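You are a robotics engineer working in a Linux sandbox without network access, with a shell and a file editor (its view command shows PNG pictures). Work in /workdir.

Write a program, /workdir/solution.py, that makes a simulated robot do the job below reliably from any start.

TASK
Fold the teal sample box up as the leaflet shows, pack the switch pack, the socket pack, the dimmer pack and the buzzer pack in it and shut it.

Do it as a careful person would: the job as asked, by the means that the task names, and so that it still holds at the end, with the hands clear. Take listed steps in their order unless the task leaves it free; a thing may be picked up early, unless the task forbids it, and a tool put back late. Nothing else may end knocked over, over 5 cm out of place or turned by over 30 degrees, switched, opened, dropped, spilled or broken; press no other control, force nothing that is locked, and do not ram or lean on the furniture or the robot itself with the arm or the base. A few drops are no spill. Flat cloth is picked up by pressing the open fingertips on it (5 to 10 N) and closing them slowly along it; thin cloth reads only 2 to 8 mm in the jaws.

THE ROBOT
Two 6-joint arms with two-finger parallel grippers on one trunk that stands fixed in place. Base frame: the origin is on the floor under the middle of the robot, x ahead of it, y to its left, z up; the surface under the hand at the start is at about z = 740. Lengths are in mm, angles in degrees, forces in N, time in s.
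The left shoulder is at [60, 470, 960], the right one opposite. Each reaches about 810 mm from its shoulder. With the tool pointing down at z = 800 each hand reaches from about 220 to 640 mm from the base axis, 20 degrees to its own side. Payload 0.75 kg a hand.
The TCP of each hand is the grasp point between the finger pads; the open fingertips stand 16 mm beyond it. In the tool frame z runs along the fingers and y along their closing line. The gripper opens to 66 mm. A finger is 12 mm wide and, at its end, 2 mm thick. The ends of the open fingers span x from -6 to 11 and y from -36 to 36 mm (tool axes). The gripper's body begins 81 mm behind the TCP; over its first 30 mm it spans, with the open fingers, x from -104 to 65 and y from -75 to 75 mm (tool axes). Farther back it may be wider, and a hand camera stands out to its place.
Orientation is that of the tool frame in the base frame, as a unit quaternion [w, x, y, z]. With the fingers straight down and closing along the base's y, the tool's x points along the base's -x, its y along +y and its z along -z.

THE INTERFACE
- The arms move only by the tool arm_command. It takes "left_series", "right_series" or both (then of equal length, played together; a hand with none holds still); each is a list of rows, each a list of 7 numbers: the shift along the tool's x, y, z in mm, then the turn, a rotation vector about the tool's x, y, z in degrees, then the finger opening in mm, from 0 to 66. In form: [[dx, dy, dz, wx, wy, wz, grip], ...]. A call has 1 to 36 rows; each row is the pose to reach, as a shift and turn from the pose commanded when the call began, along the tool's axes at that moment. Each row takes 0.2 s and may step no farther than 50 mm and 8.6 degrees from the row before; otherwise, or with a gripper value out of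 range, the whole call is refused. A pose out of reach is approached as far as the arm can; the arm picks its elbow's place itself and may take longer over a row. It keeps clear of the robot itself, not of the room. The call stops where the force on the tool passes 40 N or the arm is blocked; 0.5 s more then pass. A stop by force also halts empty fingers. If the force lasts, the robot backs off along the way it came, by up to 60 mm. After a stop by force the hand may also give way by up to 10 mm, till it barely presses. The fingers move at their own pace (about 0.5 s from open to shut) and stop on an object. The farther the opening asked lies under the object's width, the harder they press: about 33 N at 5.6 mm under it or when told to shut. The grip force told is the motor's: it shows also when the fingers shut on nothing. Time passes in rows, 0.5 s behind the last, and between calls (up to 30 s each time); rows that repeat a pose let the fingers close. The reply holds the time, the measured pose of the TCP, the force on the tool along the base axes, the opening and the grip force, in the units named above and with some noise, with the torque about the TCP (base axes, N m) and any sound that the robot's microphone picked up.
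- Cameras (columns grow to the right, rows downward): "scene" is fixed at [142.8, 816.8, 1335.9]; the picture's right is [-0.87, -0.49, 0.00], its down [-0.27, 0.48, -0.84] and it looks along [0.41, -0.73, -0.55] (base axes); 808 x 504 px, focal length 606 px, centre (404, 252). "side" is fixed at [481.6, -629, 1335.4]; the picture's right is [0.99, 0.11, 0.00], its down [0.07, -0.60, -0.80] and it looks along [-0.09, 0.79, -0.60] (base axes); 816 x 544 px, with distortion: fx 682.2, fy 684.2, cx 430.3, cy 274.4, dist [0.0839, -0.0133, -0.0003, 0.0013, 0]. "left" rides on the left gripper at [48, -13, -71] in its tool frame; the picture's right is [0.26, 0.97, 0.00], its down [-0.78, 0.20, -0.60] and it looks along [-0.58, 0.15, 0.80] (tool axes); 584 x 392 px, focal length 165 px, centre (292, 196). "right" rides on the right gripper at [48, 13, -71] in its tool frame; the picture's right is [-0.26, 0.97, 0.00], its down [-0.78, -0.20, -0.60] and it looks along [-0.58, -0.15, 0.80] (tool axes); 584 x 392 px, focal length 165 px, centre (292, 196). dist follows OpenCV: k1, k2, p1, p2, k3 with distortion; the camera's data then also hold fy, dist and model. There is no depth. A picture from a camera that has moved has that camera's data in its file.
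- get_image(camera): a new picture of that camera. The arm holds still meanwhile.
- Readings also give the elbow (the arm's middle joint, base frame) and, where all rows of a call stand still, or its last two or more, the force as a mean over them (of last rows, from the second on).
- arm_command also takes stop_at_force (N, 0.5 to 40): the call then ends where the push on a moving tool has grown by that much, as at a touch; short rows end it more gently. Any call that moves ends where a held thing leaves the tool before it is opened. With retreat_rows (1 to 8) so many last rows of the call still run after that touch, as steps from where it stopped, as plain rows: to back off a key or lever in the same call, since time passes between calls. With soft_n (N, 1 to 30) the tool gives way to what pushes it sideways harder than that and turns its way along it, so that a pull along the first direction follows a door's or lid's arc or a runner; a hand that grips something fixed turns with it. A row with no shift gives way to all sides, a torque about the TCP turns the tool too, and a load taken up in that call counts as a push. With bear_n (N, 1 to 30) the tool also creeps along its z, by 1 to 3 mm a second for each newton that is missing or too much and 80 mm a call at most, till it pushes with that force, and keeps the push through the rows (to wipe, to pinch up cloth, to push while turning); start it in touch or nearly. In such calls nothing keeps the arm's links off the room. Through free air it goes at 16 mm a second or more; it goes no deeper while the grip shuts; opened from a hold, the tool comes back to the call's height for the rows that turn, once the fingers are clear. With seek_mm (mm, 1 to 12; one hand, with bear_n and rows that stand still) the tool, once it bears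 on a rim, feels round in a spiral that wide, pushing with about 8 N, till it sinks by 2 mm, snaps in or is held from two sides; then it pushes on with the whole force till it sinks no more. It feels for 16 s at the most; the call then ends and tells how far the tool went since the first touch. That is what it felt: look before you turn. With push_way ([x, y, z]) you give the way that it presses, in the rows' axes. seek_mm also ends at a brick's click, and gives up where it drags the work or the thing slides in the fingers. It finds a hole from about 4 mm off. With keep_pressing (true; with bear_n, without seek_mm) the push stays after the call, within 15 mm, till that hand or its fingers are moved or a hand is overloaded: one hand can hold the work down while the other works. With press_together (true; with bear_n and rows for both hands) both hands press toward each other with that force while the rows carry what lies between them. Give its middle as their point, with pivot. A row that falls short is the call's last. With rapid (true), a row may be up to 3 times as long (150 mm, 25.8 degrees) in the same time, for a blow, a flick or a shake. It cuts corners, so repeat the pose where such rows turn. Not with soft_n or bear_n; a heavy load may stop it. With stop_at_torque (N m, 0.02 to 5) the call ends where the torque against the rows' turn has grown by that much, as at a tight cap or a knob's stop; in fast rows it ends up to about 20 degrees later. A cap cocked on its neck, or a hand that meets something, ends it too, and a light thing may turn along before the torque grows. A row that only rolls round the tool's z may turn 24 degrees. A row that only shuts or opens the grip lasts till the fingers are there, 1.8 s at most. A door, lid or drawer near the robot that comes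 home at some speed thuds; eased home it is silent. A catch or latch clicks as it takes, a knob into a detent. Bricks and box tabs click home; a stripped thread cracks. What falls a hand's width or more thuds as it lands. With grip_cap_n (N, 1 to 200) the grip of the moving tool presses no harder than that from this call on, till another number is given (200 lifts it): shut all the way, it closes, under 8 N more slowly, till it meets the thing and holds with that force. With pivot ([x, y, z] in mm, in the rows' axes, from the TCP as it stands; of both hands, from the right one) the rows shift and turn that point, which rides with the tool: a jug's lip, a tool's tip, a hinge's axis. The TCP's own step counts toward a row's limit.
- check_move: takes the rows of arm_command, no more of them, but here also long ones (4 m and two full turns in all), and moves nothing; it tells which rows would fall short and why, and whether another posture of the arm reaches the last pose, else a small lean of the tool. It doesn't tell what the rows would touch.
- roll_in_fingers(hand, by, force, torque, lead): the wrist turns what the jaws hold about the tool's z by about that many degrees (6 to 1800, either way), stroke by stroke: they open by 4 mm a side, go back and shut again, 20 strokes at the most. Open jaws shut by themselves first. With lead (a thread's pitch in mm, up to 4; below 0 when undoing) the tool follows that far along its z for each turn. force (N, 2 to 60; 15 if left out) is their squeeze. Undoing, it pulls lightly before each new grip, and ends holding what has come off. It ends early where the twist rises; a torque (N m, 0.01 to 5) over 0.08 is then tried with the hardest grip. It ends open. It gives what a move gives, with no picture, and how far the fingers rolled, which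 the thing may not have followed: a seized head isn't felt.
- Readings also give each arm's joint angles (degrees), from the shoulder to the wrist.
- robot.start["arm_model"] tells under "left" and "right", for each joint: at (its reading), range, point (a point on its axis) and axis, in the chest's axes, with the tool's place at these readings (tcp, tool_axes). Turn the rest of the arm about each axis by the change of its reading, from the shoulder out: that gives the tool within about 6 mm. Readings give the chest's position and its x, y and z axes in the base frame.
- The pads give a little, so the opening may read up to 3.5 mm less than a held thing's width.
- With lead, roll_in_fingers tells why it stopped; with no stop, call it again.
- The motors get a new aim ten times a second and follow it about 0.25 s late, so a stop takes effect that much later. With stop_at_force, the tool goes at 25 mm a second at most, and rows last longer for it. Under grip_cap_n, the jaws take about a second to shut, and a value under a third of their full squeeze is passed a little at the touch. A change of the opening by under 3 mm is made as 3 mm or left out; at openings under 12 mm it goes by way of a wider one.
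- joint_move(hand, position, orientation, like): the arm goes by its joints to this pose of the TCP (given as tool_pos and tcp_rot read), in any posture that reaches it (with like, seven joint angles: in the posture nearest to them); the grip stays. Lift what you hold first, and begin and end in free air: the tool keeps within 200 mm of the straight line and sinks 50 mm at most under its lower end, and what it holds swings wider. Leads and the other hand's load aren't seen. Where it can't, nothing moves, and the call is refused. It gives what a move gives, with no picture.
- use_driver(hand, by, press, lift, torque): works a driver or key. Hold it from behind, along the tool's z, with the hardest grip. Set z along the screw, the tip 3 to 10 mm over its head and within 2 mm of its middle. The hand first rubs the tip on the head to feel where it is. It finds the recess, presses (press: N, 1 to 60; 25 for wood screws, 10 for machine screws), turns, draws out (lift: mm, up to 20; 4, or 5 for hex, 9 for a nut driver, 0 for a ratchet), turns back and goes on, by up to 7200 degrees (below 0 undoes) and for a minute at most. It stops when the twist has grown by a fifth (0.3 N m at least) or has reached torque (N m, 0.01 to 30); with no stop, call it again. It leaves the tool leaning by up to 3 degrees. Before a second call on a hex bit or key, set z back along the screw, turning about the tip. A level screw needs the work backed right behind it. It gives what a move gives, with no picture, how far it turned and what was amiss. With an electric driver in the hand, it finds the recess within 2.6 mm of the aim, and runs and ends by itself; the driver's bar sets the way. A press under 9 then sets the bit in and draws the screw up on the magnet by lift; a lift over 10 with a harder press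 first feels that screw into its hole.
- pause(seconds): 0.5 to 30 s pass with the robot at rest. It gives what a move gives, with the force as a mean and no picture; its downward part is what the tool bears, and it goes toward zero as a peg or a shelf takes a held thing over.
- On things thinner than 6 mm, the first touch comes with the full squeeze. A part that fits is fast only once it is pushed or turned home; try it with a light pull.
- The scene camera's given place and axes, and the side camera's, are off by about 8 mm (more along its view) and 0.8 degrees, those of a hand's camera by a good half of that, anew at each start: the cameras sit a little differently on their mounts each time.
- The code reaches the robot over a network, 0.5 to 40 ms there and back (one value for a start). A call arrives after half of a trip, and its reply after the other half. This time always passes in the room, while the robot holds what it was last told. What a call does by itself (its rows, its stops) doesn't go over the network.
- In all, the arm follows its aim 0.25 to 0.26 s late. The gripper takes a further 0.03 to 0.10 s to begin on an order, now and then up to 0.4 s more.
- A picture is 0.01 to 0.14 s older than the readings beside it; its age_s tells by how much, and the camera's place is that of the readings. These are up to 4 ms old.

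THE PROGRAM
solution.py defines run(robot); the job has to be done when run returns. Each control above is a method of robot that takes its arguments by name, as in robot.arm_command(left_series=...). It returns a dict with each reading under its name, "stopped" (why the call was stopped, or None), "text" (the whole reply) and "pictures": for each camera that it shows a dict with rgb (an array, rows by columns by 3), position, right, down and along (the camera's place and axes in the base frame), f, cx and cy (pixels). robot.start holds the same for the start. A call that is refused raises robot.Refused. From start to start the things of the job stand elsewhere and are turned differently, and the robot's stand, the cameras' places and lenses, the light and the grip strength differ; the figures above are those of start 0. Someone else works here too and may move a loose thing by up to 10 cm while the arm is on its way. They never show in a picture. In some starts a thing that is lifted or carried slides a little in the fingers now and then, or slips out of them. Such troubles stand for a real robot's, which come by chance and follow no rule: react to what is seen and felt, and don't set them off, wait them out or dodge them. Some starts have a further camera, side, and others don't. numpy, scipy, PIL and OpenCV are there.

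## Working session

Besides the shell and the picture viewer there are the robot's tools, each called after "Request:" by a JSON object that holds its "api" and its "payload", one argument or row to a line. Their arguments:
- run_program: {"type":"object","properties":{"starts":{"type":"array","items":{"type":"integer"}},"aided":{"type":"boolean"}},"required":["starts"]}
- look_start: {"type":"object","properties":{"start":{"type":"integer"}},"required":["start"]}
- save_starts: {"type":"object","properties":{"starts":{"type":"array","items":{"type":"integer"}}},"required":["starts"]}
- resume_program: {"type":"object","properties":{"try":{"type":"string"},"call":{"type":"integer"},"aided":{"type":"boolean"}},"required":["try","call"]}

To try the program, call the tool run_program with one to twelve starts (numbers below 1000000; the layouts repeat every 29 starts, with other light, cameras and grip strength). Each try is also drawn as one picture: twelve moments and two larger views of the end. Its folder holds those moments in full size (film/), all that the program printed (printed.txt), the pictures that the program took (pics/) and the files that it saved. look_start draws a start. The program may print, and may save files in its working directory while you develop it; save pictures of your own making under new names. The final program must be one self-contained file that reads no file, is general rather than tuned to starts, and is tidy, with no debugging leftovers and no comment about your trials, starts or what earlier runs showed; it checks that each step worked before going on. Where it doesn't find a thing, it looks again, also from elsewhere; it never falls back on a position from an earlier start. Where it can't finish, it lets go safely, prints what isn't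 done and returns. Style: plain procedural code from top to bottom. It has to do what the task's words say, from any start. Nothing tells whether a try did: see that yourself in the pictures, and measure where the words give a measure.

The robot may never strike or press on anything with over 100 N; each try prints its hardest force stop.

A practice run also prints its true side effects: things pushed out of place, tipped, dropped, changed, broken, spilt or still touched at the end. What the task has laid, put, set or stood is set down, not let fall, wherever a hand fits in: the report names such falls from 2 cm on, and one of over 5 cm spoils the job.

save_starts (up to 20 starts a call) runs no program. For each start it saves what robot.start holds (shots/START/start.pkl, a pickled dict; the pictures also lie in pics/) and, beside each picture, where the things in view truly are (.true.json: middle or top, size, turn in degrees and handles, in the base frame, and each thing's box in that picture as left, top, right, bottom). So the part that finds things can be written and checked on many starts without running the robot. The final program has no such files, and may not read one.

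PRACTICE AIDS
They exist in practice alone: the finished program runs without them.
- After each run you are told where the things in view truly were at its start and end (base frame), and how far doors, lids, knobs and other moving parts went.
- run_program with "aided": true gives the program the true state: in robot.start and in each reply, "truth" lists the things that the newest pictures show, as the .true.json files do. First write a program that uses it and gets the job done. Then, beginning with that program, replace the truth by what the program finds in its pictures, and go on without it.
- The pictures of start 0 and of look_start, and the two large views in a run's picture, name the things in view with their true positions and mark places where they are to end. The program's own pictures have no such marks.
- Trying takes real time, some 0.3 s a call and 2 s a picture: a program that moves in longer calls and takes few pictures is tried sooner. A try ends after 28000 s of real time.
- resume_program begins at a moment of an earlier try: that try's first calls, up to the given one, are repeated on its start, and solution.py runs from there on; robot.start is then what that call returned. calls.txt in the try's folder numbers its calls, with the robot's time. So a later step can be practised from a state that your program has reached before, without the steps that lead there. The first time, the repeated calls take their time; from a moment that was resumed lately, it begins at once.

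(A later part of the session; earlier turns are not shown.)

```bash
cd /workdir; cat src/a_base.py src/b_move.py
```

```text
"""Fold the teal sample box, pack the four packs in it and shut it.

Lengths are in mm, angles in degrees and forces in N. The box frame has its origin on the table under the middle of
the box's floor, y toward the lid and z up. A pose is (position, rotation, finger opening) of a tool.
"""
import functools
import itertools
import re

import cv2
import numpy as np
from scipy.ndimage import map_coordinates
from scipy.optimize import least_squares
from scipy.spatial.transform import Rotation

S = {}  # all that is known about the robot and the scene, filled in by run()


class GiveUp(Exception):
    """The job cannot go on; the text says why."""


# ---------------------------------------------------------------- geometry

EX, EY, EZ = np.eye(3)
TABLE = 740.0


def sin(a):
    return np.sin(np.radians(a))


def cos(a):
    return np.cos(np.radians(a))


def atan(y, x):
    return np.degrees(np.arctan2(y, x))


def wrap(a):
    return (a + 180) % 360 - 180


def norm(v):
    return np.linalg.norm(v, axis=-1)


def unit(v):
    v = np.asarray(v, float)
    return v / norm(v)[..., None]


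def rot(axis, a):
    """Rotation matrices about the coordinate axis 0, 1 or 2."""
    R = np.zeros(np.shape(a) + (3, 3))
    i, j = (axis + 1) % 3, (axis + 2) % 3
    R[..., axis, axis] = 1
    R[..., i, i] = R[..., j, j] = cos(a)
    R[..., j, i] = sin(a)
    R[..., i, j] = -sin(a)
    return R


def exp_rot(v):
    return Rotation.from_rotvec(np.radians(v)).as_matrix()


def log_rot(R):
    return np.degrees(Rotation.from_matrix(R).as_rotvec())


def frame(z, y):
    """The rotation with this z axis and, as nearly as may be, this y axis."""
    z = unit(z)
    y = unit(y - z * np.dot(y, z))
    return np.column_stack([np.cross(y, z), y, z])


def placed(points, spot):
    """Points of a thing's own frame in the base frame, when it lies on the table at spot = (x, y, yaw)."""
    return np.asarray(points) @ rot(2, spot[2]).T + [spot[0], spot[1], TABLE]


def placed_at_each(points, spots):
    return points @ np.swapaxes(rot(2, spots[:, 2]), 1, 2) + (spots * [1, 1, 0] + TABLE * EZ)[:, None]


def unplaced(points, spot):
    return (np.asarray(points) - [spot[0], spot[1], TABLE]) @ rot(2, spot[2])


def placed_pose(pose, spot):
    return placed(pose[0], spot), rot(2, spot[2]) @ pose[1], pose[2]


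def grid(*ranges):
    return np.array(list(itertools.product(*ranges)), float)


def beyond(polygon, points):
    """How far points lie outside a convex, anticlockwise polygon (below zero inside)."""
    along = unit(np.roll(polygon, -1, 0) - polygon)
    out = np.c_[along[:, 1], -along[:, 0]]
    return (points[..., :2] @ out.T - (polygon * out).sum(1)).max(-1)


def hull(points):
    return cv2.convexHull(np.asarray(points, np.float32)[:, :2].copy())[:, 0].astype(float)


def gaps_between(a, b):
    return np.sqrt(np.maximum((a * a).sum(1)[:, None] + (b * b).sum(1) - 2 * a @ b.T, 0))


def cuboid_distance(points, middle, half):
    return norm(np.maximum(np.abs(points - middle) - half, 0))


# ---------------------------------------------------------------- the arms

HANDS = ("left", "right")
OTHER = {"left": "right", "right": "left"}
SIDE = {"left": 1, "right": -1}
SHOULDER = {hand: np.array([60.0, 470 * SIDE[hand], 960]) for hand in HANDS}
UPPER, CRANK, FORE, WRIST = 300.0, 59.55, 300.0, 199.7
JOINT_LOW = np.array([-175, -104, 2, -175, -105, -175.0])
JOINT_HIGH = np.array([175, 70, 178, 175, 126, 175.0])
TIP = np.array([3.8, 0, 16])  # the middle of the fingertips' edge in the tool frame
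DOWN = np.diag([-1.0, 1, -1])
# Balls (x, y, z, radius) that cover one finger and the gripper's body with its cameras, in the tool frame.
FINGER = np.array([[3, 2, 8, 7], [1, 7, -12, 13], [0, 13, -34, 20], [0, 17, -58, 26]], float)
BODY = np.array([[0, y, -90, 23] for y in (-60, -30, 0, 30, 60)] + [
    [50, 0, -84, 24], [-90, 0, -120, 34], [-55, 0, -125, 27], [-10, 0, -120, 33], [0, 0, -160, 37], [0, 0, -200, 35]])
RADII = np.r_[FINGER[:, 3], FINGER[:, 3], BODY[:, 3], [31] * 5]
CHEST = (200, 835)  # front and top of the trunk's plate


def forward(hand, q):
    """The tool's position and rotation for any array of joint angles."""
    s, q = SIDE[hand], np.moveaxis(q, -1, 0)
    R = rot(2, -s * q[0]) @ rot(1, q[1])
    p = SHOULDER[hand] + R @ [CRANK, 0, UPPER]
    R = R @ rot(1, q[2] - 90)
    p = p + FORE * R[..., 0]
    R = R @ rot(0, -s * q[3]) @ rot(1, q[4]) @ rot(0, -s * q[5])
    return p + WRIST * R[..., 0], R @ rot(1, 90)


def inverse(hand, p, R):
    """Joint angles for any array of tool poses, the wrist's distance from the shoulder, and the elbow's place."""
    s = SIDE[hand]
    d = p - WRIST * R[..., 2] - SHOULDER[hand]
    azimuth, out, stretch = atan(d[..., 1], d[..., 0]), norm(d[..., :2]), norm(d)
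    upper = np.hypot(UPPER, CRANK)
    spread = np.arccos(np.clip((upper ** 2 + stretch ** 2 - FORE ** 2) / (2 * upper * stretch), -1, 1))
    rise = atan(d[..., 2], out) + np.degrees(spread)
    lift = 90 - rise - atan(CRANK, UPPER)
    dip = -atan(d[..., 2] - upper * sin(rise), out - upper * cos(rise))
    M = np.swapaxes(rot(2, azimuth) @ rot(1, dip), -1, -2) @ R @ rot(1, -90)
    q = np.stack([-s * azimuth, lift, dip - lift + 90, -s * atan(M[..., 1, 0], -M[..., 2, 0]),
                  np.degrees(np.arccos(np.clip(M[..., 0, 0], -1, 1))), -s * atan(M[..., 0, 1], M[..., 0, 2])], -1)
    elbow = SHOULDER[hand] + upper * np.stack([cos(rise) * cos(azimuth), cos(rise) * sin(azimuth), sin(rise)], -1)
    return q, stretch, elbow


def jacobian(hand, q, at=np.zeros(3)):
    p, R = forward(hand, q)
    p1, R1 = forward(hand, q + 0.01 * np.eye(6))
    return np.c_[p1 + R1 @ at - p - R @ at, log_rot(R1 @ R.T)].T / 0.01


def hand_balls(p, R, opening):
    """The middles of the balls that cover a hand, for any array of poses."""
    finger = FINGER[:, :3] + np.asarray(opening)[..., None, None] / 2 * EY
    body = np.broadcast_to(BODY[:, :3], finger.shape[:-2] + (len(BODY), 3))
    return p[..., None, :] + np.concatenate([finger, finger * [1, -1, 1], body], -2) @ np.swapaxes(R, -1, -2)


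def arm_balls(hand, p, R, opening):
    """The same with the forearm."""
    wrist, elbow = (p - WRIST * R[..., 2])[..., None, :], inverse(hand, p, R)[2][..., None, :]
    return np.concatenate([hand_balls(p, R, opening), wrist + (elbow - wrist) * np.c_[[.15, .3, .5, .75, 1]]], -2)


def ball_gap(a, b):
    """The least gap between two hands, each given as balls at one or more poses."""
    ra, rb = (np.resize(RADII[:x.shape[-2]], x.size // 3) for x in (a, b))
    return (gaps_between(a.reshape(-1, 3), b.reshape(-1, 3)) - ra[:, None] - rb).min()


def stacked(poses):
    return tuple(np.array(x, float) for x in zip(*poses))


def aim(point, z, y, opening, finger=0, squeeze=0):
    """The pose with tool axes z and y that has the middle between the fingertips, or finger +1 or -1, at point."""
    R = frame(z, np.asarray(y, float))
    return point - R @ (TIP + finger * opening / 2 * EY), R, max(opening - squeeze, 0)


def on_corner(pose):
    """The same with the lower corner of the fingertips at that point."""
    across = pose[1][:, 0]
    return shifted(pose, across * np.clip(across[2] * 30, -5, 5))


def shifted(pose, by, opening=None):
    return pose[0] + by, pose[1], pose[2] if opening is None else opening


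# ---------------------------------------------------------------- moving

SLACK_LOW = np.array([-.17, .1, -.1, -.17, -.27, -.22])  # friction and weight leave each joint this far off its command
SLACK_HIGH = np.array([.17, 2.1, .8, .17, .27, .22])
GIVE = 0.0573 / np.radians([200, 220, 220, 60, 100, 20])  # degrees that each joint yields to a load


def joint_reading(reply, hand):
    """The joint angles, made finer with the tool's pose that was read beside them."""
    q = np.delete(reply[hand + "_joint angles"], 2)
    p, R = forward(hand, q)
    turned = Rotation.from_quat(np.roll(reply[hand + "_tcp_rot"], -1)).as_matrix()
    weights = 1 / np.repeat([0.12, 0.06], 3)
    J, miss = jacobian(hand, q) * weights[:, None], np.r_[reply[hand + "_tool_pos"] - p, log_rot(turned @ R.T)]
    return q + np.linalg.solve(J.T @ J + np.eye(6) / 0.035 ** 2, J.T @ (miss * weights))


def rest_at(hand, q, slack):
    S[hand].update(read=q, at=q, wanted=q, command=q - slack, load=0)


def wanted(hand):
    """The pose that the hand was last sent to."""
    return *forward(hand, S[hand]["wanted"] + S[hand]["offset"]), S[hand]["opening"]


def measured(hand):
    return *forward(hand, S[hand]["read"] + S[hand]["offset"]), S["reply"][hand + "_width"]


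def tip_of(pose, finger=0):
    return pose[0] + pose[1] @ (TIP + finger * pose[2] / 2 * EY)


def in_steps(hand, poses, step, turn):
    p, R, _ = wanted(hand)
    path = []
    for p1, R1, opening in poses:
        swing = log_rot(R.T @ R1)
        count = max(1, int(np.ceil(max(norm(p1 - p) / step, norm(swing) / turn) - 1e-6)))
        path += [(p + (p1 - p) * k, R @ exp_rot(swing * k), opening) for k in np.arange(1, count + 1) / count]
        p, R = p1, R1
    return path


def rows_for(hand, path, push):
    """The rows that make the soft arm follow a path and push with a force, and the state that they end in."""
    arm = S[hand]
    p0, R0 = forward(hand, arm["command"])
    q, slack = arm["at"], np.clip(arm["at"] - arm["command"] + arm["load"], SLACK_LOW, SLACK_HIGH)
    rows, load = [], np.zeros(6)
    for p, R, opening in path:
        goal = np.clip(inverse(hand, p, R)[0] - arm["offset"], JOINT_LOW, JOINT_HIGH)
        slack, q = np.clip(slack - 12 * (goal - q) * (SLACK_HIGH - SLACK_LOW), SLACK_LOW, SLACK_HIGH), goal
        if push is not None:
            load = jacobian(hand, q, TIP)[:3].T @ push * GIVE
            slack = np.clip(slack - 4 * load * (SLACK_HIGH - SLACK_LOW), SLACK_LOW, SLACK_HIGH)
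        p, R = forward(hand, q - slack + load)
        rows.append([*((p - p0) @ R0), *log_rot(R0.T @ R), float(np.clip(opening, 0, 66))])
    return np.array(rows), dict(wanted=q, at=q, command=q - slack + load, load=load, opening=rows[-1][6])


def go(hand, poses, push=None, hold=0, step=22, turn=5.5, touching=False, carrying=False, **options):
    """Move a hand through poses of the base frame. False if a force or, when carrying, a slip has ended the move."""
    path = in_steps(hand, poses, step, turn)
    path += path[-1:] * hold
    arm, calls = S[hand], 0
    while path and calls < 12:
        rows, end = rows_for(hand, path[:30], push)
        jumps = np.diff(np.vstack([np.zeros(7), rows]), axis=0)
        parts = np.ceil(np.maximum(norm(jumps[:, :3]) / 46, norm(jumps[:, 3:6]) / 8.2) + 1e-9).astype(int)
        if parts.sum() > 36 and len(rows) > 1:
            count = max(1, (parts.cumsum() <= 36).sum())
            (rows, end), jumps, parts = rows_for(hand, path[:count], push), jumps[:count], parts[:count]
        series = [(row - jump * k / n * np.r_[np.ones(6), 0]).tolist()
                  for row, jump, n in zip(rows, jumps, parts) for k in range(n)[::-1]]
        reply = S["reply"] = S["robot"].arm_command(**{hand + "_series": series}, **options)
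        S["clicks"] += len(re.findall(r"click", " ".join(re.findall(r"heard:.*", reply["text"]))))
        stop, calls, before = reply["stopped"] or "", calls + 1, arm["read"]
        for either in HANDS:
            S[either]["read"] = joint_reading(reply, either)
        if stop:
            reset = "measured one" in stop
            for either in HANDS if reset else [hand]:
                rest_at(either, S[either]["read"], 0 if reset else (SLACK_LOW + SLACK_HIGH) / 2)
            row = int(re.search(r"row (\d+)|$", stop)[1] or 1)
            arm["opening"] = series[min(row, len(series)) - 1][6]
            if carrying or "left the tool" not in stop:
                return False
            path = path[min((parts.cumsum() < row).sum(), len(path) - 1):]
            continue
        arm.update(end)
        if push is None and not touching:
            q, slack = arm["read"], end["wanted"] - end["command"]
            dragged = ((slack <= SLACK_LOW + 1e-6) | (slack >= SLACK_HIGH - 1e-6)) & (np.abs(q - before) > 0.2)
            arm.update(at=q, command=np.where(dragged, end["command"] + 0.7 * np.clip(q - end["wanted"], -.5, .5),
                                              q - np.clip(q - end["command"], SLACK_LOW, SLACK_HIGH)))
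        path = path[len(rows):]
    return not path


def settle(hand, within=0.8):
    """Repeat the last pose till the fingertips are there."""
    for _ in range(3):
        if norm(tip_of(measured(hand)) - tip_of(wanted(hand))) < within:
            break
        go(hand, [wanted(hand)])
```

```bash
cd /workdir; cat src/c_model.py
```

```text
# ---------------------------------------------------------------- the box and the packs

CARD = 3.0
PACK = np.array([54.0, 42, 30])
PACK_COLOURS = {  # hue, the spread of the hue, least saturation
    "switch pack": (220, 17, .3), "socket pack": (25, 12, .3), "dimmer pack": (268, 26, .2), "buzzer pack": (0, 12, .3)}
PACK_PLACES = ([34.5, 26], [-34.5, 26], [34.5, -23], [-34.5, -23])


def both_sides(half):
    return half + [(-x, y) for x, y in half[::-1]]


def blank():
    """The flat blank: name -> (parent, a point on its crease, the way from there across it, its outline)."""
    panels = {
        "floor": (None, (0, 69), (0, -1), both_sides([(84, -69), (84, 69)])),
        "front wall": ("floor", (0, -69), (0, -1), both_sides([(85, -119), (85, -69)])),
        "wall top": ("front wall", (0, -119), (0, -1), both_sides([(81.5, -126), (81.5, -119)])),
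        "inner wall": ("wall top", (0, -126), (0, -1), both_sides([(78.5, -175), (81.5, -126)])),
        "back wall": ("floor", (0, 69), (0, 1), both_sides([(84, 69), (84, 119.4)])),
        "lid": ("back wall", (0, 119.4), (0, 1), both_sides([(79.7, 119.4), (79.7, 247)])),
        "flap": ("lid", (0, 247), (0, 1), both_sides([(75, 247), (63.1, 289)]))}
    ear = [(87.5, 65.7), (132.3, 65.7), (132.3, 102.8), (122.3, 123), (87.5, 123)]
    wing = [(79.7, 124.9), (88.2, 127.1), (95.8, 132), (103.2, 139.5), (112.4, 153), (121.7, 171.2), (121.7, 224.1),
            (79.7, 240.7)]
    for side, s in (("left ", -1), ("right ", 1)):
        panels[side + "side"] = ("floor", (84 * s, 0), (s, 0), [(x * s, y) for x, y in (
            (84, -65.7), (134.2, -65.7), (134.2, 65.7), (84, 65.7))])
        panels[side + "back ear"] = (side + "side", (0, 65.7), (0, 1), [(x * s, y) for x, y in ear])
        panels[side + "front ear"] = (side + "side", (0, -65.7), (0, -1),
                                      [(x * s, -y - 3.5 * (y > 70)) for x, y in ear])
        panels[side + "wing"] = ("lid", (79.7 * s, 197), (s, 0), [(x * s, y) for x, y in wing])
    return {name: (parent, np.r_[at, CARD / 2], np.r_[way, 0.0], hull(outline))
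            for name, (parent, at, way, outline) in panels.items()}


PANELS = blank()
NAMES = list(PANELS)
FLAT = dict.fromkeys(NAMES, 0.0)  # crease angles; that of the floor is its tilt about the back wall's crease


def folded(angles):
    """For each panel the rotation and the shift that take its points from the flat blank to the box frame."""
    moves = {None: (np.eye(3), np.zeros(3))}
    for name, (parent, at, way, _) in PANELS.items():
        R, t = moves[parent]
        turn = rot(0, angles[name] * way[1]) if way[1] else rot(1, -angles[name] * way[0])
        moves[name] = (R @ turn, t + R @ (at - turn @ at))
    return np.array([moves[name][0] for name in NAMES]), np.array([moves[name][1] for name in NAMES])


def rim_samples():
    """Points along all panels' edges: panel, point, outward direction, and whether the edge is a cut one."""
    rows = []
    for i, (name, (_, _, _, outline)) in enumerate(PANELS.items()):
        creases = [(at, way) for child, (parent, at, way, _) in PANELS.items() if parent and name in (child, parent)]
        for a, b in zip(outline, np.roll(outline, -1, 0)):
            length, along = norm(b - a), unit(b - a)
            cut = not any(max(abs((end - at[:2]) @ way[:2]) for end in (a, b)) < 0.5 for at, way in creases)
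            count = int((length - 4) / 5) + 1
            for p in a + along * (2 + (np.arange(count)[:, None] + .5) / count * (length - 4)):
                tab = name == "inner wall" and p[1] < -174 and 27 < abs(p[0]) < 64
                if length > 8 and not tab:
                    rows.append((i, np.r_[p, CARD / 2], [along[1], -along[0], 0], cut))
    return [np.array(column) for column in zip(*rows)]


def face_samples():
    """Points spread over all panels: panel and point."""
    points = grid(np.arange(-128, 129, 16), np.arange(-167, 289, 16), [CARD / 2])
    return [np.array(column) for column in zip(*[
        (i, p) for i, name in enumerate(NAMES) for p in points[beyond(PANELS[name][3], points) < -3]])]


def carried_by(name):
    """Whether each panel turns with the crease of this one."""
    def hangs(panel):
        return panel is not None and (panel == name or hangs(PANELS[panel][0]))
    return np.array([hangs(panel) for panel in NAMES])


RIM_PANEL, RIM_POINT, RIM_OUT, RIM_CUT = rim_samples()
FACE_PANEL, FACE_POINT = face_samples()
CARRIED = np.array([carried_by(name) for name in NAMES])


def bent(moves, panels, points):
    """Points of the flat blank in the box frame."""
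    return np.einsum("nij,nj->ni", moves[0][panels], points) + moves[1][panels]


def card_points(angles):
    """Points all over the card, in the box frame."""
    return bent(folded(angles), np.r_[RIM_PANEL[::2], FACE_PANEL], np.r_[RIM_POINT[::2], FACE_POINT])


def rest_after(angle):
    """Where a crease springs back to after it was folded this far."""
    return max(0.63 * angle - 11, 0)


# ---------------------------------------------------------------- hand poses for each step, in the box frame

def lever_pose(name, way, inset, height, tilt, opening, squeeze=0):
    """One fingertip stands inset from a panel's crease, and the hand tilts so that the other one comes over it."""
    roll, along = way
    _, at, out, _ = PANELS[name]
    point = at * [1, 1, 0] + along * np.cross(EZ, out) - inset * out + height * EZ
    z, y = out * sin(tilt) - EZ * cos(tilt), out * cos(tilt) + EZ * sin(tilt)
    return aim(point, z, -roll * y, opening, roll, squeeze)


def lever_stroke(length, start, end):
    """The inset and the rows (panel angle, tilt, opening) that fold a panel of this length as far as one grip can."""
    inset = min((63.2 if start < 12 else 61) - length * cos(start) - sin(start) * (1.5 - .114 * length), length + 4)
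    along, tilt, bite, rows = np.linspace(1, length, 50), -2.1 if start < 8 else 0, None, []
    for angle in np.arange(start, end + 1):
        x = along * cos(angle) + 1.5 * sin(angle) + inset
        z = along * sin(angle) - 1.5 * cos(angle) - (1 if angle < 12 else 1.5)
        if bite is None:
            bite = max(0, z[-1] * cos(tilt) - x[-1] * sin(tilt))
        elif angle - tilt < 60:
            tilt = atan(z[-1], x[-1]) - np.degrees(np.arcsin(bite / np.hypot(x[-1], z[-1])))
        else:
            tilt += np.clip(min(40, atan(z[33], x[33])) - tilt, -2, 1)
        depth, across = z * cos(tilt) - x * sin(tilt), x * cos(tilt) + z * sin(tilt)
        rows.append((angle, tilt, (across - .114 * depth)[depth >= min(0, depth.max())].max() - 1))
        if tilt > 41 or (inset < length and across[-1] < 18):
            break
    return inset, rows


def press_pose(way, height=0):
    """Shut fingertips on a point, with the hand leaning toward an azimuth."""
    point, azimuth, lean, roll = way
    R = rot(2, azimuth) @ rot(1, lean) @ DOWN @ rot(2, roll)
    return on_corner(aim(np.add(point, height * EZ), R[:, 2], R[:, 1], 0))


def ear_pose(name, way, angle, opening=0, height=0):
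    """A pinch on an ear of an upright side."""
    roll, lean = way
    sx, sy = PANELS[PANELS[name][0]][2][0], PANELS[name][2][1]
    out, face = np.array([-sx * sin(angle), sy * cos(angle), 0]), np.array([sx * cos(angle), sy * sin(angle), 0])
    point = [sx * 85, sy * 65.7, 27 + height] + 42 * out
    return aim(point, out * sin(lean) - EZ * cos(lean), roll * face, opening)


def front_pose(way, y, z, lean, opening=0, finger=0, squeeze=0):
    """Jaws across the front wall, leaning outward; finger 1 is the inner one."""
    roll, x, sway = way
    R = rot(1, sway) @ rot(0, lean)
    return aim(np.array([x, y, z]), -R[:, 2], roll * R[:, 1], opening, roll * finger, squeeze)


# The inner fingertip's way (y, z) over the front wall, the hand's lean, and y of the outer fingertip.
ROLL = [(-62, 86, 32, -95), (-50, 80, 35, -85), (-42, 73, 35, -79), (-37, 65, 33, -76), (-34, 56, 29, -74),
        (-33, 47, 23, -73), (-35, 38, 15, -73), (-40, 29, 8, -72), (-48, 23, 3, -72), (-57, 21, 0, -71)]


def roll_pose(way, y, z, lean, outer, squeeze=0):
    """The inner finger bears on the inner wall and the outer one backs the front wall."""
    return front_pose(way, y, z, lean, (y - outer) / cos(lean), 1, squeeze)


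def seat_pose(way, height):
    """Open fingertips across the top of the rolled front wall."""
    roll, lean = way
    return aim(np.array([0, -64.5, 54 + height]), EY * sin(lean) - EZ * cos(lean), roll * EX, 50)


def tip_up_pose(way, angle, opening=0, height=0):
    """A pinch on the front wall while the tray is tipped up about the back wall's crease."""
    p, R, _ = front_pose(way, -65.5, 16 + height, 0)
    at, turn = PANELS["floor"][1], rot(0, -angle)
    return at + turn @ (p - at), turn @ R, opening


def wall_pose(way, opening=0, height=0):
    """A pinch on an upright wall, to slide the box by."""
    name, along, roll, sway = way
    _, at, out, _ = PANELS[name]
    side = np.cross(EZ, out)
    point = at * [1, 1, 0] + along * side + (18 + height) * EZ - out * (3.5 if name == "front wall" else -1)
    return aim(point, -side * sin(sway) - EZ * cos(sway), roll * out, opening)


def lid_pose(way, back, lid, along):
    """The front finger on the outside of the lid, along from its crease."""
    roll, x = way
    point = np.array([x, 69, CARD / 2]) + sum(length * np.array([0, cos(a), sin(a)]) for length, a in (
        (50.4, back), (along, back + lid), (2.5, back + lid - 90)))
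    return aim(point, rot(0, -37) @ -EZ, roll * rot(0, -37) @ EY, 60, -roll)


def corner_pose(way, tilt):
    """The rear finger behind the back wall, and the front one tilted down on the lid."""
    roll, x = way
    return aim(np.array([x, 71.5, 38]), rot(0, -tilt) @ -EZ, roll * rot(0, -tilt) @ EY, 60, roll)


def guide_pose(way, y, z):
    """The helping hand's fingertips, from the front: on top of the front wall, or before the lid's flap."""
    roll, azimuth = way
    R = rot(2, azimuth) @ rot(1, 45) @ DOWN
    return aim(np.array([0, y, z]), R[:, 2], roll * R[:, 1], 24 * (azimuth == -90))


def pack_pose(way, height=0, opening=66):
    """A grip on a pack, in the pack's frame; turn 0 and 180 take it by its length."""
    turn, lean = way
    R = rot(2, turn + 90) @ rot(1, lean) @ DOWN
    return aim((height + 12) * EZ + 8 * sin(lean) * (rot(2, turn + 90) @ -EX), R[:, 2], R[:, 1], opening)
```

```bash
cd /workdir; cat src/d_see.py
```

```text
# ---------------------------------------------------------------- seeing

HAND_VIEW = Rotation.from_matrix(np.array([[.2563, .9666, 0], [-.7759, .2057, -.5964], [-.5765, .1528, .8027]]).T)
FINGER_SHAPE = np.array([(x, y, 17) for x in (-2, 10) for y in (-1, 3)] + [
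    (x, y, z) for x, z in ((-27, -57), (26, -46), (26, -58)) for y in (6, 29)])
LEAFLET = (420, 295, 26)  # width and length of its face, and how far it leans back


def camera_of(hand, q=None):
    """The axes and the place of a hand's camera at the joint angles last read."""
    arm = S[hand]
    p, R = forward(hand, (arm["read"] if q is None else q) + arm["offset"])
    return R @ arm["view"], p + R @ arm["mount"]


def project(view, points):
    """Pixel coordinates of points; far outside the picture for those behind the camera."""
    ray = (points - view["at"]) @ view["axes"]
    depth = np.maximum(ray[..., 2], 1e-3)
    x, y = ray[..., 0] / depth, ray[..., 1] / depth
    if view["dist"] is not None:
        k1, k2, p1, p2, k3 = view["dist"]
        r = np.minimum(x * x + y * y, 1)
        x, y = x * k + 2 * p1 * x * y + p2 * (r + 2 * x * x), y * k + p1 * (r + 2 * y * y) + 2 * p2 * x * y
    return np.clip(np.stack([x, y], -1) * view["f"] + view["centre"], -9999, 9999)


def sample(picture, pixels, order=0):
    """The picture's values at pixels, zero outside."""
    return map_coordinates(picture, [pixels[..., 1], pixels[..., 0]], order=order, output=np.float32)


def view_of(camera, picture):
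    """A picture with its camera's pose, its teal parts and the parts that no hand hides."""
    view = dict(camera=camera, rgb=picture["rgb"], dist=picture.get("dist"), at=np.array(picture["position"], float),
                f=np.array([picture["f"], picture.get("fy", picture["f"])]),
                centre=np.array([picture["cx"], picture["cy"]]) - 0.5,
                axes=frame(picture["along"], np.array(picture["down"], float)))
    clear = np.ones(picture["rgb"].shape[:2], np.uint8)
    if camera in HANDS:
        view["axes"], view["at"] = camera_of(camera)
    elif camera in S["fixed"]:
        view["axes"], view["at"] = S["fixed"][camera]
    for hand in HANDS:
        p, R, opening = measured(hand)
        if hand == camera:
            for side in (1, -1):
                corners = project(view, p + (FINGER_SHAPE + opening / 2 * EY) * [1, side, 1] @ R.T)
                cv2.fillConvexPoly(clear, hull(corners).astype(np.int32), 0)
            clear[320:] = 0
        else:
            balls = arm_balls(hand, p, R, opening)
            for ball, radius in zip(balls, RADII):
                depth = (ball - view["at"]) @ view["axes"][:, 2]
                if depth > 40:
                    size = view["f"][0] * radius / depth
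                    cv2.circle(clear, project(view, ball).astype(int).tolist(), int(size), 0, -1)
    red, green, blue = cv2.split(cv2.GaussianBlur(picture["rgb"].astype(np.float32), (0, 0), 0.7))
    view["chroma"] = (green + blue) / 2 - red - 1.5 * np.maximum(np.abs(blue - 1.03 * green) - 0.12 * green - 3, 0)
    view["teal"] = view["chroma"] / ((green + blue) / 2 + 8)
    view["light"] = cv2.max(cv2.max(red, green), blue)
    view["clear"] = cv2.erode(clear, np.ones((5, 5), np.uint8), borderValue=0)
    return view


def look(camera):
    reply = S["robot"].get_image(camera=camera)
    for hand in HANDS:
        S[hand]["read"] = joint_reading(reply, hand)
    return view_of(camera, reply["pictures"][camera])


def search(evidence, spots):
    """How well each spot fits: evidence lists (view, votes for each pixel, points on the thing, points beside it)."""
    score = np.zeros(len(spots))
    for view, votes, inside, outside in evidence:
        points = np.r_[inside, outside]
        weights = np.r_[np.full(len(inside), 1 / len(inside)), np.full(len(outside), -1 / len(outside))]
        for k in range(0, len(spots), 1000):
            score[k:k + 1000] += sample(votes, project(view, placed_at_each(points, spots[k:k + 1000]))) @ weights
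    return score / len(evidence)


def best_spot(evidence, spots, shift, turn):
    """The best fitting of these spots, which lie so far apart, refined; and its score."""
    found = []
    for spot in spots[np.argsort(-search(evidence, spots))[:3]]:
        for scale in (0.5, 0.2, 0.08):
            near = spot + grid(*[range(-2, 3)] * 3) * [shift, shift, turn] * scale
            score = search(evidence, near)
            spot = near[score.argmax()]
        found.append((spot, score.max()))
    return max(found, key=lambda f: f[1])


def covered(moves, eye, points, own, nearer):
    """Whether the ray from the eye to each point meets another panel than its own (if nearer: before the point)."""
    hit = np.zeros(len(points), bool)
    for i, (R, t) in enumerate(zip(*moves)):
        start, ray = (eye - t) @ R, (points - eye) @ R
        part = (CARD / 2 - start[2]) / (ray[:, 2] + 1e-9)
        inside = beyond(PANELS[NAMES[i]][3], start + part[:, None] * ray) < 1
        hit |= inside & (own != i) & (part > 0) & ((part < 1 - 2 / norm(ray)) | (not nearer))
    return hit


def box_edges(view, spot, angles):
    """The edge samples that this camera should see: panels, points, directions along the edge and away from teal."""
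    moves, eye = folded(angles), unplaced(view["at"], spot)
    point, normal = bent(moves, RIM_PANEL, RIM_POINT), moves[0][RIM_PANEL, :, 2]
    out, to_eye = np.einsum("nij,nj->ni", moves[0][RIM_PANEL], RIM_OUT), unit(eye - point)
    facing = (to_eye * normal).sum(1)
    normal = normal * np.sign(facing)[:, None]
    point = point + CARD / 2 * normal
    cut_shows = RIM_CUT & ((to_eye * out).sum(1) > 0.3)
    seen = cut_shows | (np.abs(facing) > 0.15) & ~covered(moves, eye, point + 5 * out, RIM_PANEL, False)
    seen &= ~covered(moves, eye, point - out, RIM_PANEL, True)
    seen &= sample(view["clear"], project(view, placed(point, spot))) > 0
    away = np.where(cut_shows[:, None], -normal, out)
    return RIM_PANEL[seen], (RIM_POINT + np.sign(facing)[:, None] * CARD / 2 * EZ)[seen], away[seen], np.cross(
        normal, out)[seen]


def find_edges(view, points, away, along, reach):
    """Where teal ends within reach pixels of each point: its pixel, the normal there, the offset, and whether found."""
    pixel = project(view, points)
    normal = unit((project(view, points + along) - pixel)[:, ::-1] * [1, -1] + 1e-9)
    normal *= np.sign(((project(view, points + away) - pixel) * normal).sum(1))[:, None]
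    steps = np.arange(-reach - 4, reach + 4.1, 0.5)
    line = pixel[:, None] + normal[:, None] * steps[:, None]
    chroma, teal, clear = sample(view["chroma"], line, 1), sample(view["teal"], line, 1), sample(view["clear"], line)
    before, after = teal[:, 2:-14], np.min([teal[:, k:k - 16] for k in (10, 12, 14)], 0)
    fall = (chroma[:, 6:-10] - chroma[:, 10:-6]) / (np.abs(chroma[:, 2:-14]) + 10)
    peak = (fall >= np.roll(fall, 1, 1)) & (fall >= np.roll(fall, -1, 1)) & (fall > 0.18)
    peak &= (before > 0.27) & (after < 0.5 * before) & (clear[:, 2:-14] * clear[:, 14:-2] > 0)
    peak[:, [0, -1]] = False
    k = np.where(peak, np.abs(steps[8:-8]), 999).argmin(1).clip(1, peak.shape[1] - 2)
    a, b, c = (fall[np.arange(len(k)), k + d] for d in (-1, 0, 1))
    return pixel, normal, steps[8:-8][k] + (0.25 * (c - a) / (2 * b - a - c + 1e-6)).clip(-.5, .5), peak.any(1)


def fit_box(view, spot, angles, doubt, reaches, without=()):
    """Fit the card's edges. doubt: how far the spot (3), the camera (3 + 3) and each crease may be off."""
    view, x = dict(view), np.zeros(len(doubt))
    axes, at, start = view["axes"], view["at"], np.array([angles[name] for name in NAMES])
    skipped = CARRIED[[NAMES.index(name) for name in without]].any(0)
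    spot0, prior = np.array(spot, float), np.diag(1 / (np.array(doubt) + 1e-4) ** 2)
    for reach in reaches:
        panels, flat, away, along = (part[keep] for edges in [box_edges(view, spot, angles)]
                                     for keep in [~skipped[edges[0]]] for part in edges)
        turn = rot(2, spot[2])
        pixel, normal, offset, found = find_edges(view, placed(bent(folded(angles), panels, flat), spot),
                                                  away @ turn.T, along @ turn.T, reach)
        if found.sum() < 15:
            return None
        target, normal = (pixel + normal * offset[:, None])[found], normal[found]
        for _ in range(3):
            moves = folded(angles)
            points = placed(bent(moves, panels[found], flat[found]), spot)
            pixel = project(view, points)
            miss = ((pixel - target) * normal).sum(1)
            slope = np.stack([((project(view, points + 0.1 * d) - pixel) * normal).sum(1) * 10 for d in np.eye(3)], 1)
            pivots = placed(bent(moves, np.arange(len(NAMES)), np.array([PANELS[n][1] for n in NAMES])), spot)
            hinges = np.einsum("nij,nj->ni", moves[0], np.cross([PANELS[n][2] for n in NAMES], EZ)) @ turn.T
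            swing = np.radians(np.einsum("nki,ki->nk", np.cross(points[:, None] - pivots, slope[:, None]), hinges))
            J = np.c_[slope[:, :2], np.radians(np.cross(points - placed([0, 0, 0], spot), slope)[:, 2]), -slope,
                      -np.radians(np.cross(points - view["at"], slope)), swing * CARRIED[:, panels[found]].T]
            noise = max(reach / 6, 0.5)
            weights = 1 / (noise ** 2 + miss ** 2) / 2
            information = J.T @ (J * weights[:, None]) + prior
            x -= np.linalg.solve(information, J.T @ (weights * miss) + prior @ x)
            spot, angles = spot0 + x[:3], dict(zip(NAMES, start + x[9:]))
            view["at"], view["axes"] = at + x[3:6], exp_rot(x[6:9]) @ axes
    good = np.bincount(panels[found][np.abs(miss) < 1.2], minlength=len(NAMES))
    return dict(view=view, spot=spot, angles=angles, spread=np.linalg.inv(information), count=good.sum(),
                share=good.sum() / len(panels), seen=dict(zip(NAMES, good)))


def scan_crease(view, spot, angles, name, doubt):
    """The angle of one crease at which most of its panel's edges are found."""
    def support(angle):
        trial = {**angles, name: angle}
        panels, flat, away, along = box_edges(view, spot, trial)
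        own, turn = CARRIED[NAMES.index(name), panels], rot(2, spot[2])
        _, _, offset, found = find_edges(view, placed(bent(folded(trial), panels[own], flat[own]), spot),
                                         away[own] @ turn.T, along[own] @ turn.T, 4)
        return (found / (1 + (offset / 2) ** 2)).sum() - 0.15 * own.sum() - ((angle - angles[name]) / doubt) ** 2
    return max(np.unique(np.clip(angles[name] + np.arange(-3 * doubt, 3 * doubt + 1, 2.5), 0, 150)), key=support)


def box_evidence(view, angles, spot):
    moves = folded(angles)
    beside = bent(moves, RIM_PANEL, RIM_POINT + 10 * RIM_OUT)
    beside = beside[~covered(moves, unplaced(view["at"], spot), beside, -1, False)]
    votes = np.where(view["teal"] > 0.3, 1, -(view["light"] > 55).astype(np.float32)) * view["clear"]
    return view, votes, bent(moves, FACE_PANEL, FACE_POINT)[::3], beside[::3]


def doubts(spot, shift, turn, creases=()):
    return np.r_[spot, spot, spot / 2, [shift] * 3, [turn] * 3, [dict(creases).get(name, 0) for name in NAMES]]


def track_box(view, spot, unsure):
    """The box's spot and creases from one picture, or None; unsure tells by how much some creases may be off."""
    shift, turn = (0.5, 0.2) if view["camera"] in HANDS else (2, 0.2)
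    creases = {name: 3 if abs(angle) > 4 else 0.7 for name, angle in S["angles"].items()}
    angles = dict(S["angles"])
    fit = fit_box(view, spot, angles, doubts(8, shift, turn, creases), (16, 9, 5), unsure) or fit_box(
        view, spot, angles, doubts(8, shift, turn, {**creases, **unsure}), (16, 9, 5))
    if fit is None:
        return None
    for name, doubt in unsure.items():
        angles[name] = scan_crease(fit["view"], fit["spot"], angles, name, doubt)
    fit = fit_box(view, fit["spot"], angles, doubts(8, shift, turn, {**creases, **unsure}), (6, 4, 3))
    sure = fit and fit["count"] >= 30 and fit["share"] > 0.5 and np.diag(fit["spread"])[:3].max() < 4 ** 2
    return fit if sure else None


def hsv_of(view):
    if "hsv" not in view:
        view["hsv"] = cv2.split(cv2.cvtColor(cv2.GaussianBlur(view["rgb"].astype(np.float32), (0, 0), 0.7),
                                             cv2.COLOR_RGB2HSV))
    return view["hsv"]


def on_plane(view, pixels, z):
    ray = np.c_[(pixels - view["centre"]) / view["f"], np.ones(len(pixels))] @ view["axes"].T
    return view["at"] + ray * ((z - view["at"][2]) / np.minimum(ray[:, 2:], -1e-3))


def find_pack(view, name, floor=0.0):
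    """(misfit in mm, spot) of the patch that looks most like this pack standing at height floor, or None."""
    hue, saturation, value = hsv_of(view)
    own, spread, least = PACK_COLOURS[name]
    mask = (np.abs(wrap(hue - own)) < spread) & (saturation > least) & (saturation * value > 14)
    mask = cv2.morphologyEx(mask.astype(np.uint8), cv2.MORPH_CLOSE, np.ones((3, 3), np.uint8))
    corners = grid((-.5, .5), (-.5, .5), (0, 1)) * PACK + floor * EZ
    ways = np.c_[cos(np.arange(0, 360, 10)), sin(np.arange(0, 360, 10))]
    found = []
    for contour in cv2.findContours(mask, cv2.RETR_EXTERNAL, cv2.CHAIN_APPROX_NONE)[0]:
        outline = contour[:, 0].astype(float)
        middle = on_plane(view, (outline.min(0) + outline.max(0))[None] / 2, TABLE + floor + 15)[0]
        scale = (middle - view["at"]) @ view["axes"][:, 2] / view["f"][0]
        if not (100 < middle[0] < 800 and abs(middle[1]) < 600 and 35 < np.ptp(outline, axis=0).max() * scale < 150):
            continue
        reach = (outline @ ways.T).max(0) + 0.2
        clear = sample(view["clear"], outline[(outline @ ways.T).argmax(0)] + 2 * ways) > 0
        if clear.sum() < 22:
            continue
        fit = min((least_squares(lambda spot: ((project(view, placed(corners, spot)) @ ways.T).max(0) - reach)[clear],
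                                 [*middle[:2], yaw], loss="soft_l1", max_nfev=12) for yaw in (10, 70, 130)),
                  key=lambda f: f.cost)
        found.append((np.sqrt(np.mean(fit.fun ** 2)) * scale + (36 - clear.sum()) / 20, fit.x))
    return min((f for f in found if f[0] < 3), key=lambda f: f[0], default=None)


def find_leaflet(views):
    """The spot in the middle of the leaflet's front foot, with x pointing behind it; or None."""
    width, length, lean = LEAFLET
    up = np.array([sin(lean), 0, cos(lean)])
    inside, outside = (np.array([y * EY + s * up for y, s in points]) for points in (
        np.r_[grid(np.linspace(-.47, .47, 16) * width, (8, 18, length - 10)),
              grid((8 - width / 2, width / 2 - 8), np.linspace(20, length - 20, 12))],
        np.r_[grid(np.linspace(-.47, .47, 16) * width, (-14, length + 14)),
              grid((-14 - width / 2, width / 2 + 14), np.linspace(20, length - 20, 8))]))
    evidence = []
    for view in views:
        table = np.median(sample(view["light"], project(view, placed(grid((-150, 150), range(-100, 200, 25), [0]),
                                                                     S["box"]))))
        white = (hsv_of(view)[1] < 0.25) & (view["light"] > 1.35 * max(table, 80))
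        evidence.append((view, white.astype(np.float32) * view["clear"], inside, outside))
    spot, score = best_spot(evidence, grid(range(300, 900, 20), range(-100, 600, 25), range(-30, 76, 7)), 20, 6)
    return spot if score > 0.15 else None


def find_table_edge(views):
    """The table's near edge, which shows as a brown line: a spot on it whose x axis points across the table."""
    points = []
    for view in views:
        red, green, blue = cv2.split(cv2.GaussianBlur(view["rgb"].astype(np.float32), (0, 0), 0.6))
        warm = (red - (green + blue) / 2) / (red + 20)
        ridge = cv2.morphologyEx(warm, cv2.MORPH_TOPHAT, np.ones((7, 7), np.uint8))
        rows, columns = np.nonzero((ridge > 0.05) & (warm > 0.07) & (green > blue) & (view["clear"] > 0))
        points.append(on_plane(view, np.c_[columns, rows], TABLE))
    points = np.concatenate(points)
    points = points[(np.abs(points[:, :2] - [330, 50]) < [230, 420]).all(1)]
    points = points[beyond(hull(RIM_POINT), unplaced(points, S["box"])) > 8]
    for spot in S["packs"].values():
        points = points[norm(points[:, :2] - spot[:2]) > 60]
    things = np.array([[*spot[:2], TABLE] for spot in [S["box"], *S["packs"].values()]])
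    best = (0, 0, 0)
    for yaw in range(-60, 61):
        x, y, _ = unplaced(points, (0, 0, yaw)).T
        cells = np.histogram2d(x, y, [np.arange(0, 501, 4), np.arange(-700, 701, 12)])[0] > 0
        length = (cells[1:] | cells[:-1]).sum(1) - 0.5 * np.roll((cells[1:] | cells[:-1]).sum(1), -5)
        length[4 * np.arange(1, 125) > unplaced(things, (0, 0, yaw))[:, 0].min() - 20] = 0
        best = max(best, (length.max(), 4 * length.argmax() + 4, yaw))
    length, distance, yaw = best
    if length < 8:
        distance, yaw = things[:, 0].min() - 60, 0
    return np.array([distance * cos(yaw), distance * sin(yaw), yaw])


def fit_line(picture, a, b, reach):
    """The straight edge from dark to light that runs near the points a and b."""
    along = np.linspace(0, 1, max(6, int(norm(b - a))))[:, None]
    normal, steps = unit(b - a)[::-1] * [1, -1], np.arange(-reach - 1, reach + 1.1, 0.25)
    profile = sample(picture, (a + (b - a) * along)[:, None] + normal * steps[:, None], 1)
    rise = profile[:, 8:] - profile[:, :-8]
    k = rise.argmax(1).clip(1, rise.shape[1] - 2)
    low, top, high = (rise[np.arange(len(k)), k + d] for d in (-1, 0, 1))
    offset = steps[4:-4][k] + (0.125 * (low - high) / (low - 2 * top + high - 1e-6)).clip(-.25, .25)
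    terms, line = np.c_[np.ones(len(along)), along], np.array([np.median(offset), 0])
    for _ in range(6):
        weights = top.clip(0, 40) / (1 + ((offset - terms @ line) / 0.4) ** 2) + 1e-6
        line = np.linalg.solve(terms.T @ (terms * weights[:, None]), terms.T @ (weights * offset))
    return np.cross([*(a + normal * line[0]), 1], [*(b + normal * line.sum()), 1])


def fingertip_corners(light, guess, outline):
    """The two corners of a fingertip, from its outline's three edges (as pairs of pixels from the guess)."""
    edges = np.array(outline, float)
    starts = np.where((norm(edges[:, 0]) < norm(edges[:, 1]))[:, None], edges[:, 0], edges[:, 1])
    ways = edges.sum(1) - 2 * starts
    points = starts + unit(ways) * (np.linspace(0.05, 0.95, 12)[:, None] * norm(ways).clip(0, 35))[..., None]
    normals = 2.5 * unit(edges[:, 1] - edges[:, 0])[:, ::-1] * [1, -1]
    places = grid(range(-26, 27), range(-26, 27))[:, None, None] + guess
    contrast = np.log((sample(light, places + points + normals, 1) + 15) / (
        sample(light, places + points - normals, 1) + 15))
    lines = []
    for a, b in edges + places[contrast.clip(-.2, .5).mean((1, 2)).argmax(), 0]:
        trim = (b - a) * (0.08 if norm(b - a) > 20 else 0.2)
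        a, b = a + trim, b - trim
        for reach in (6 if norm(b - a) > 20 else 3, 2):
            line = fit_line(light, a, b, reach)
            a, b = (p - line[:2] * (line @ [*p, 1]) / (line[:2] @ line[:2]) for p in (a, b))
        lines.append(line)
    corners = np.cross(lines[1], [lines[0], lines[2]])
    return corners[:, :2] / corners[:, 2:]


def camera_mount(hand, picture):
    """The place and the axes of a hand's camera in the tool frame, from where it sees the open fingertips."""
    rgb = picture["rgb"] if hand == "left" else picture["rgb"][:, ::-1]
    light = cv2.GaussianBlur(rgb.max(2).astype(np.float32), (0, 0), 0.7)
    near = fingertip_corners(light, (236, 152), [((-70, 9), (0, 0)), ((0, 0), (0, 11)), ((0, 11), (-28, 72))])
    far = fingertip_corners(light, (346, 180), [((2, 62), (-6, 12)), ((-6, 12), (0, 0)), ((0, 0), (55, 31))])[::-1]
    axes, place = HAND_VIEW.as_matrix(), 0
    for pixels, x, weight in zip(zip(near, far), (8.9, -1.3), (0.65, 0.35)):
        rays = np.c_[(np.array(pixels) - [291.5, 195.5]) / picture["f"], [1, 1]] @ axes.T
        lengths = np.linalg.lstsq(rays.T * [-1, 1], 66.5 * EY, rcond=None)[0]
        place = place + weight * ([x, 0, 16] - lengths @ rays / 2)
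    if not norm(place - [48, -13, -71]) < 20:
        place = np.array([48.0, -13, -71])
    mirror = np.diag([1, SIDE[hand], 1])
    return mirror @ place, mirror @ axes @ np.diag([SIDE[hand], 1, 1])
```

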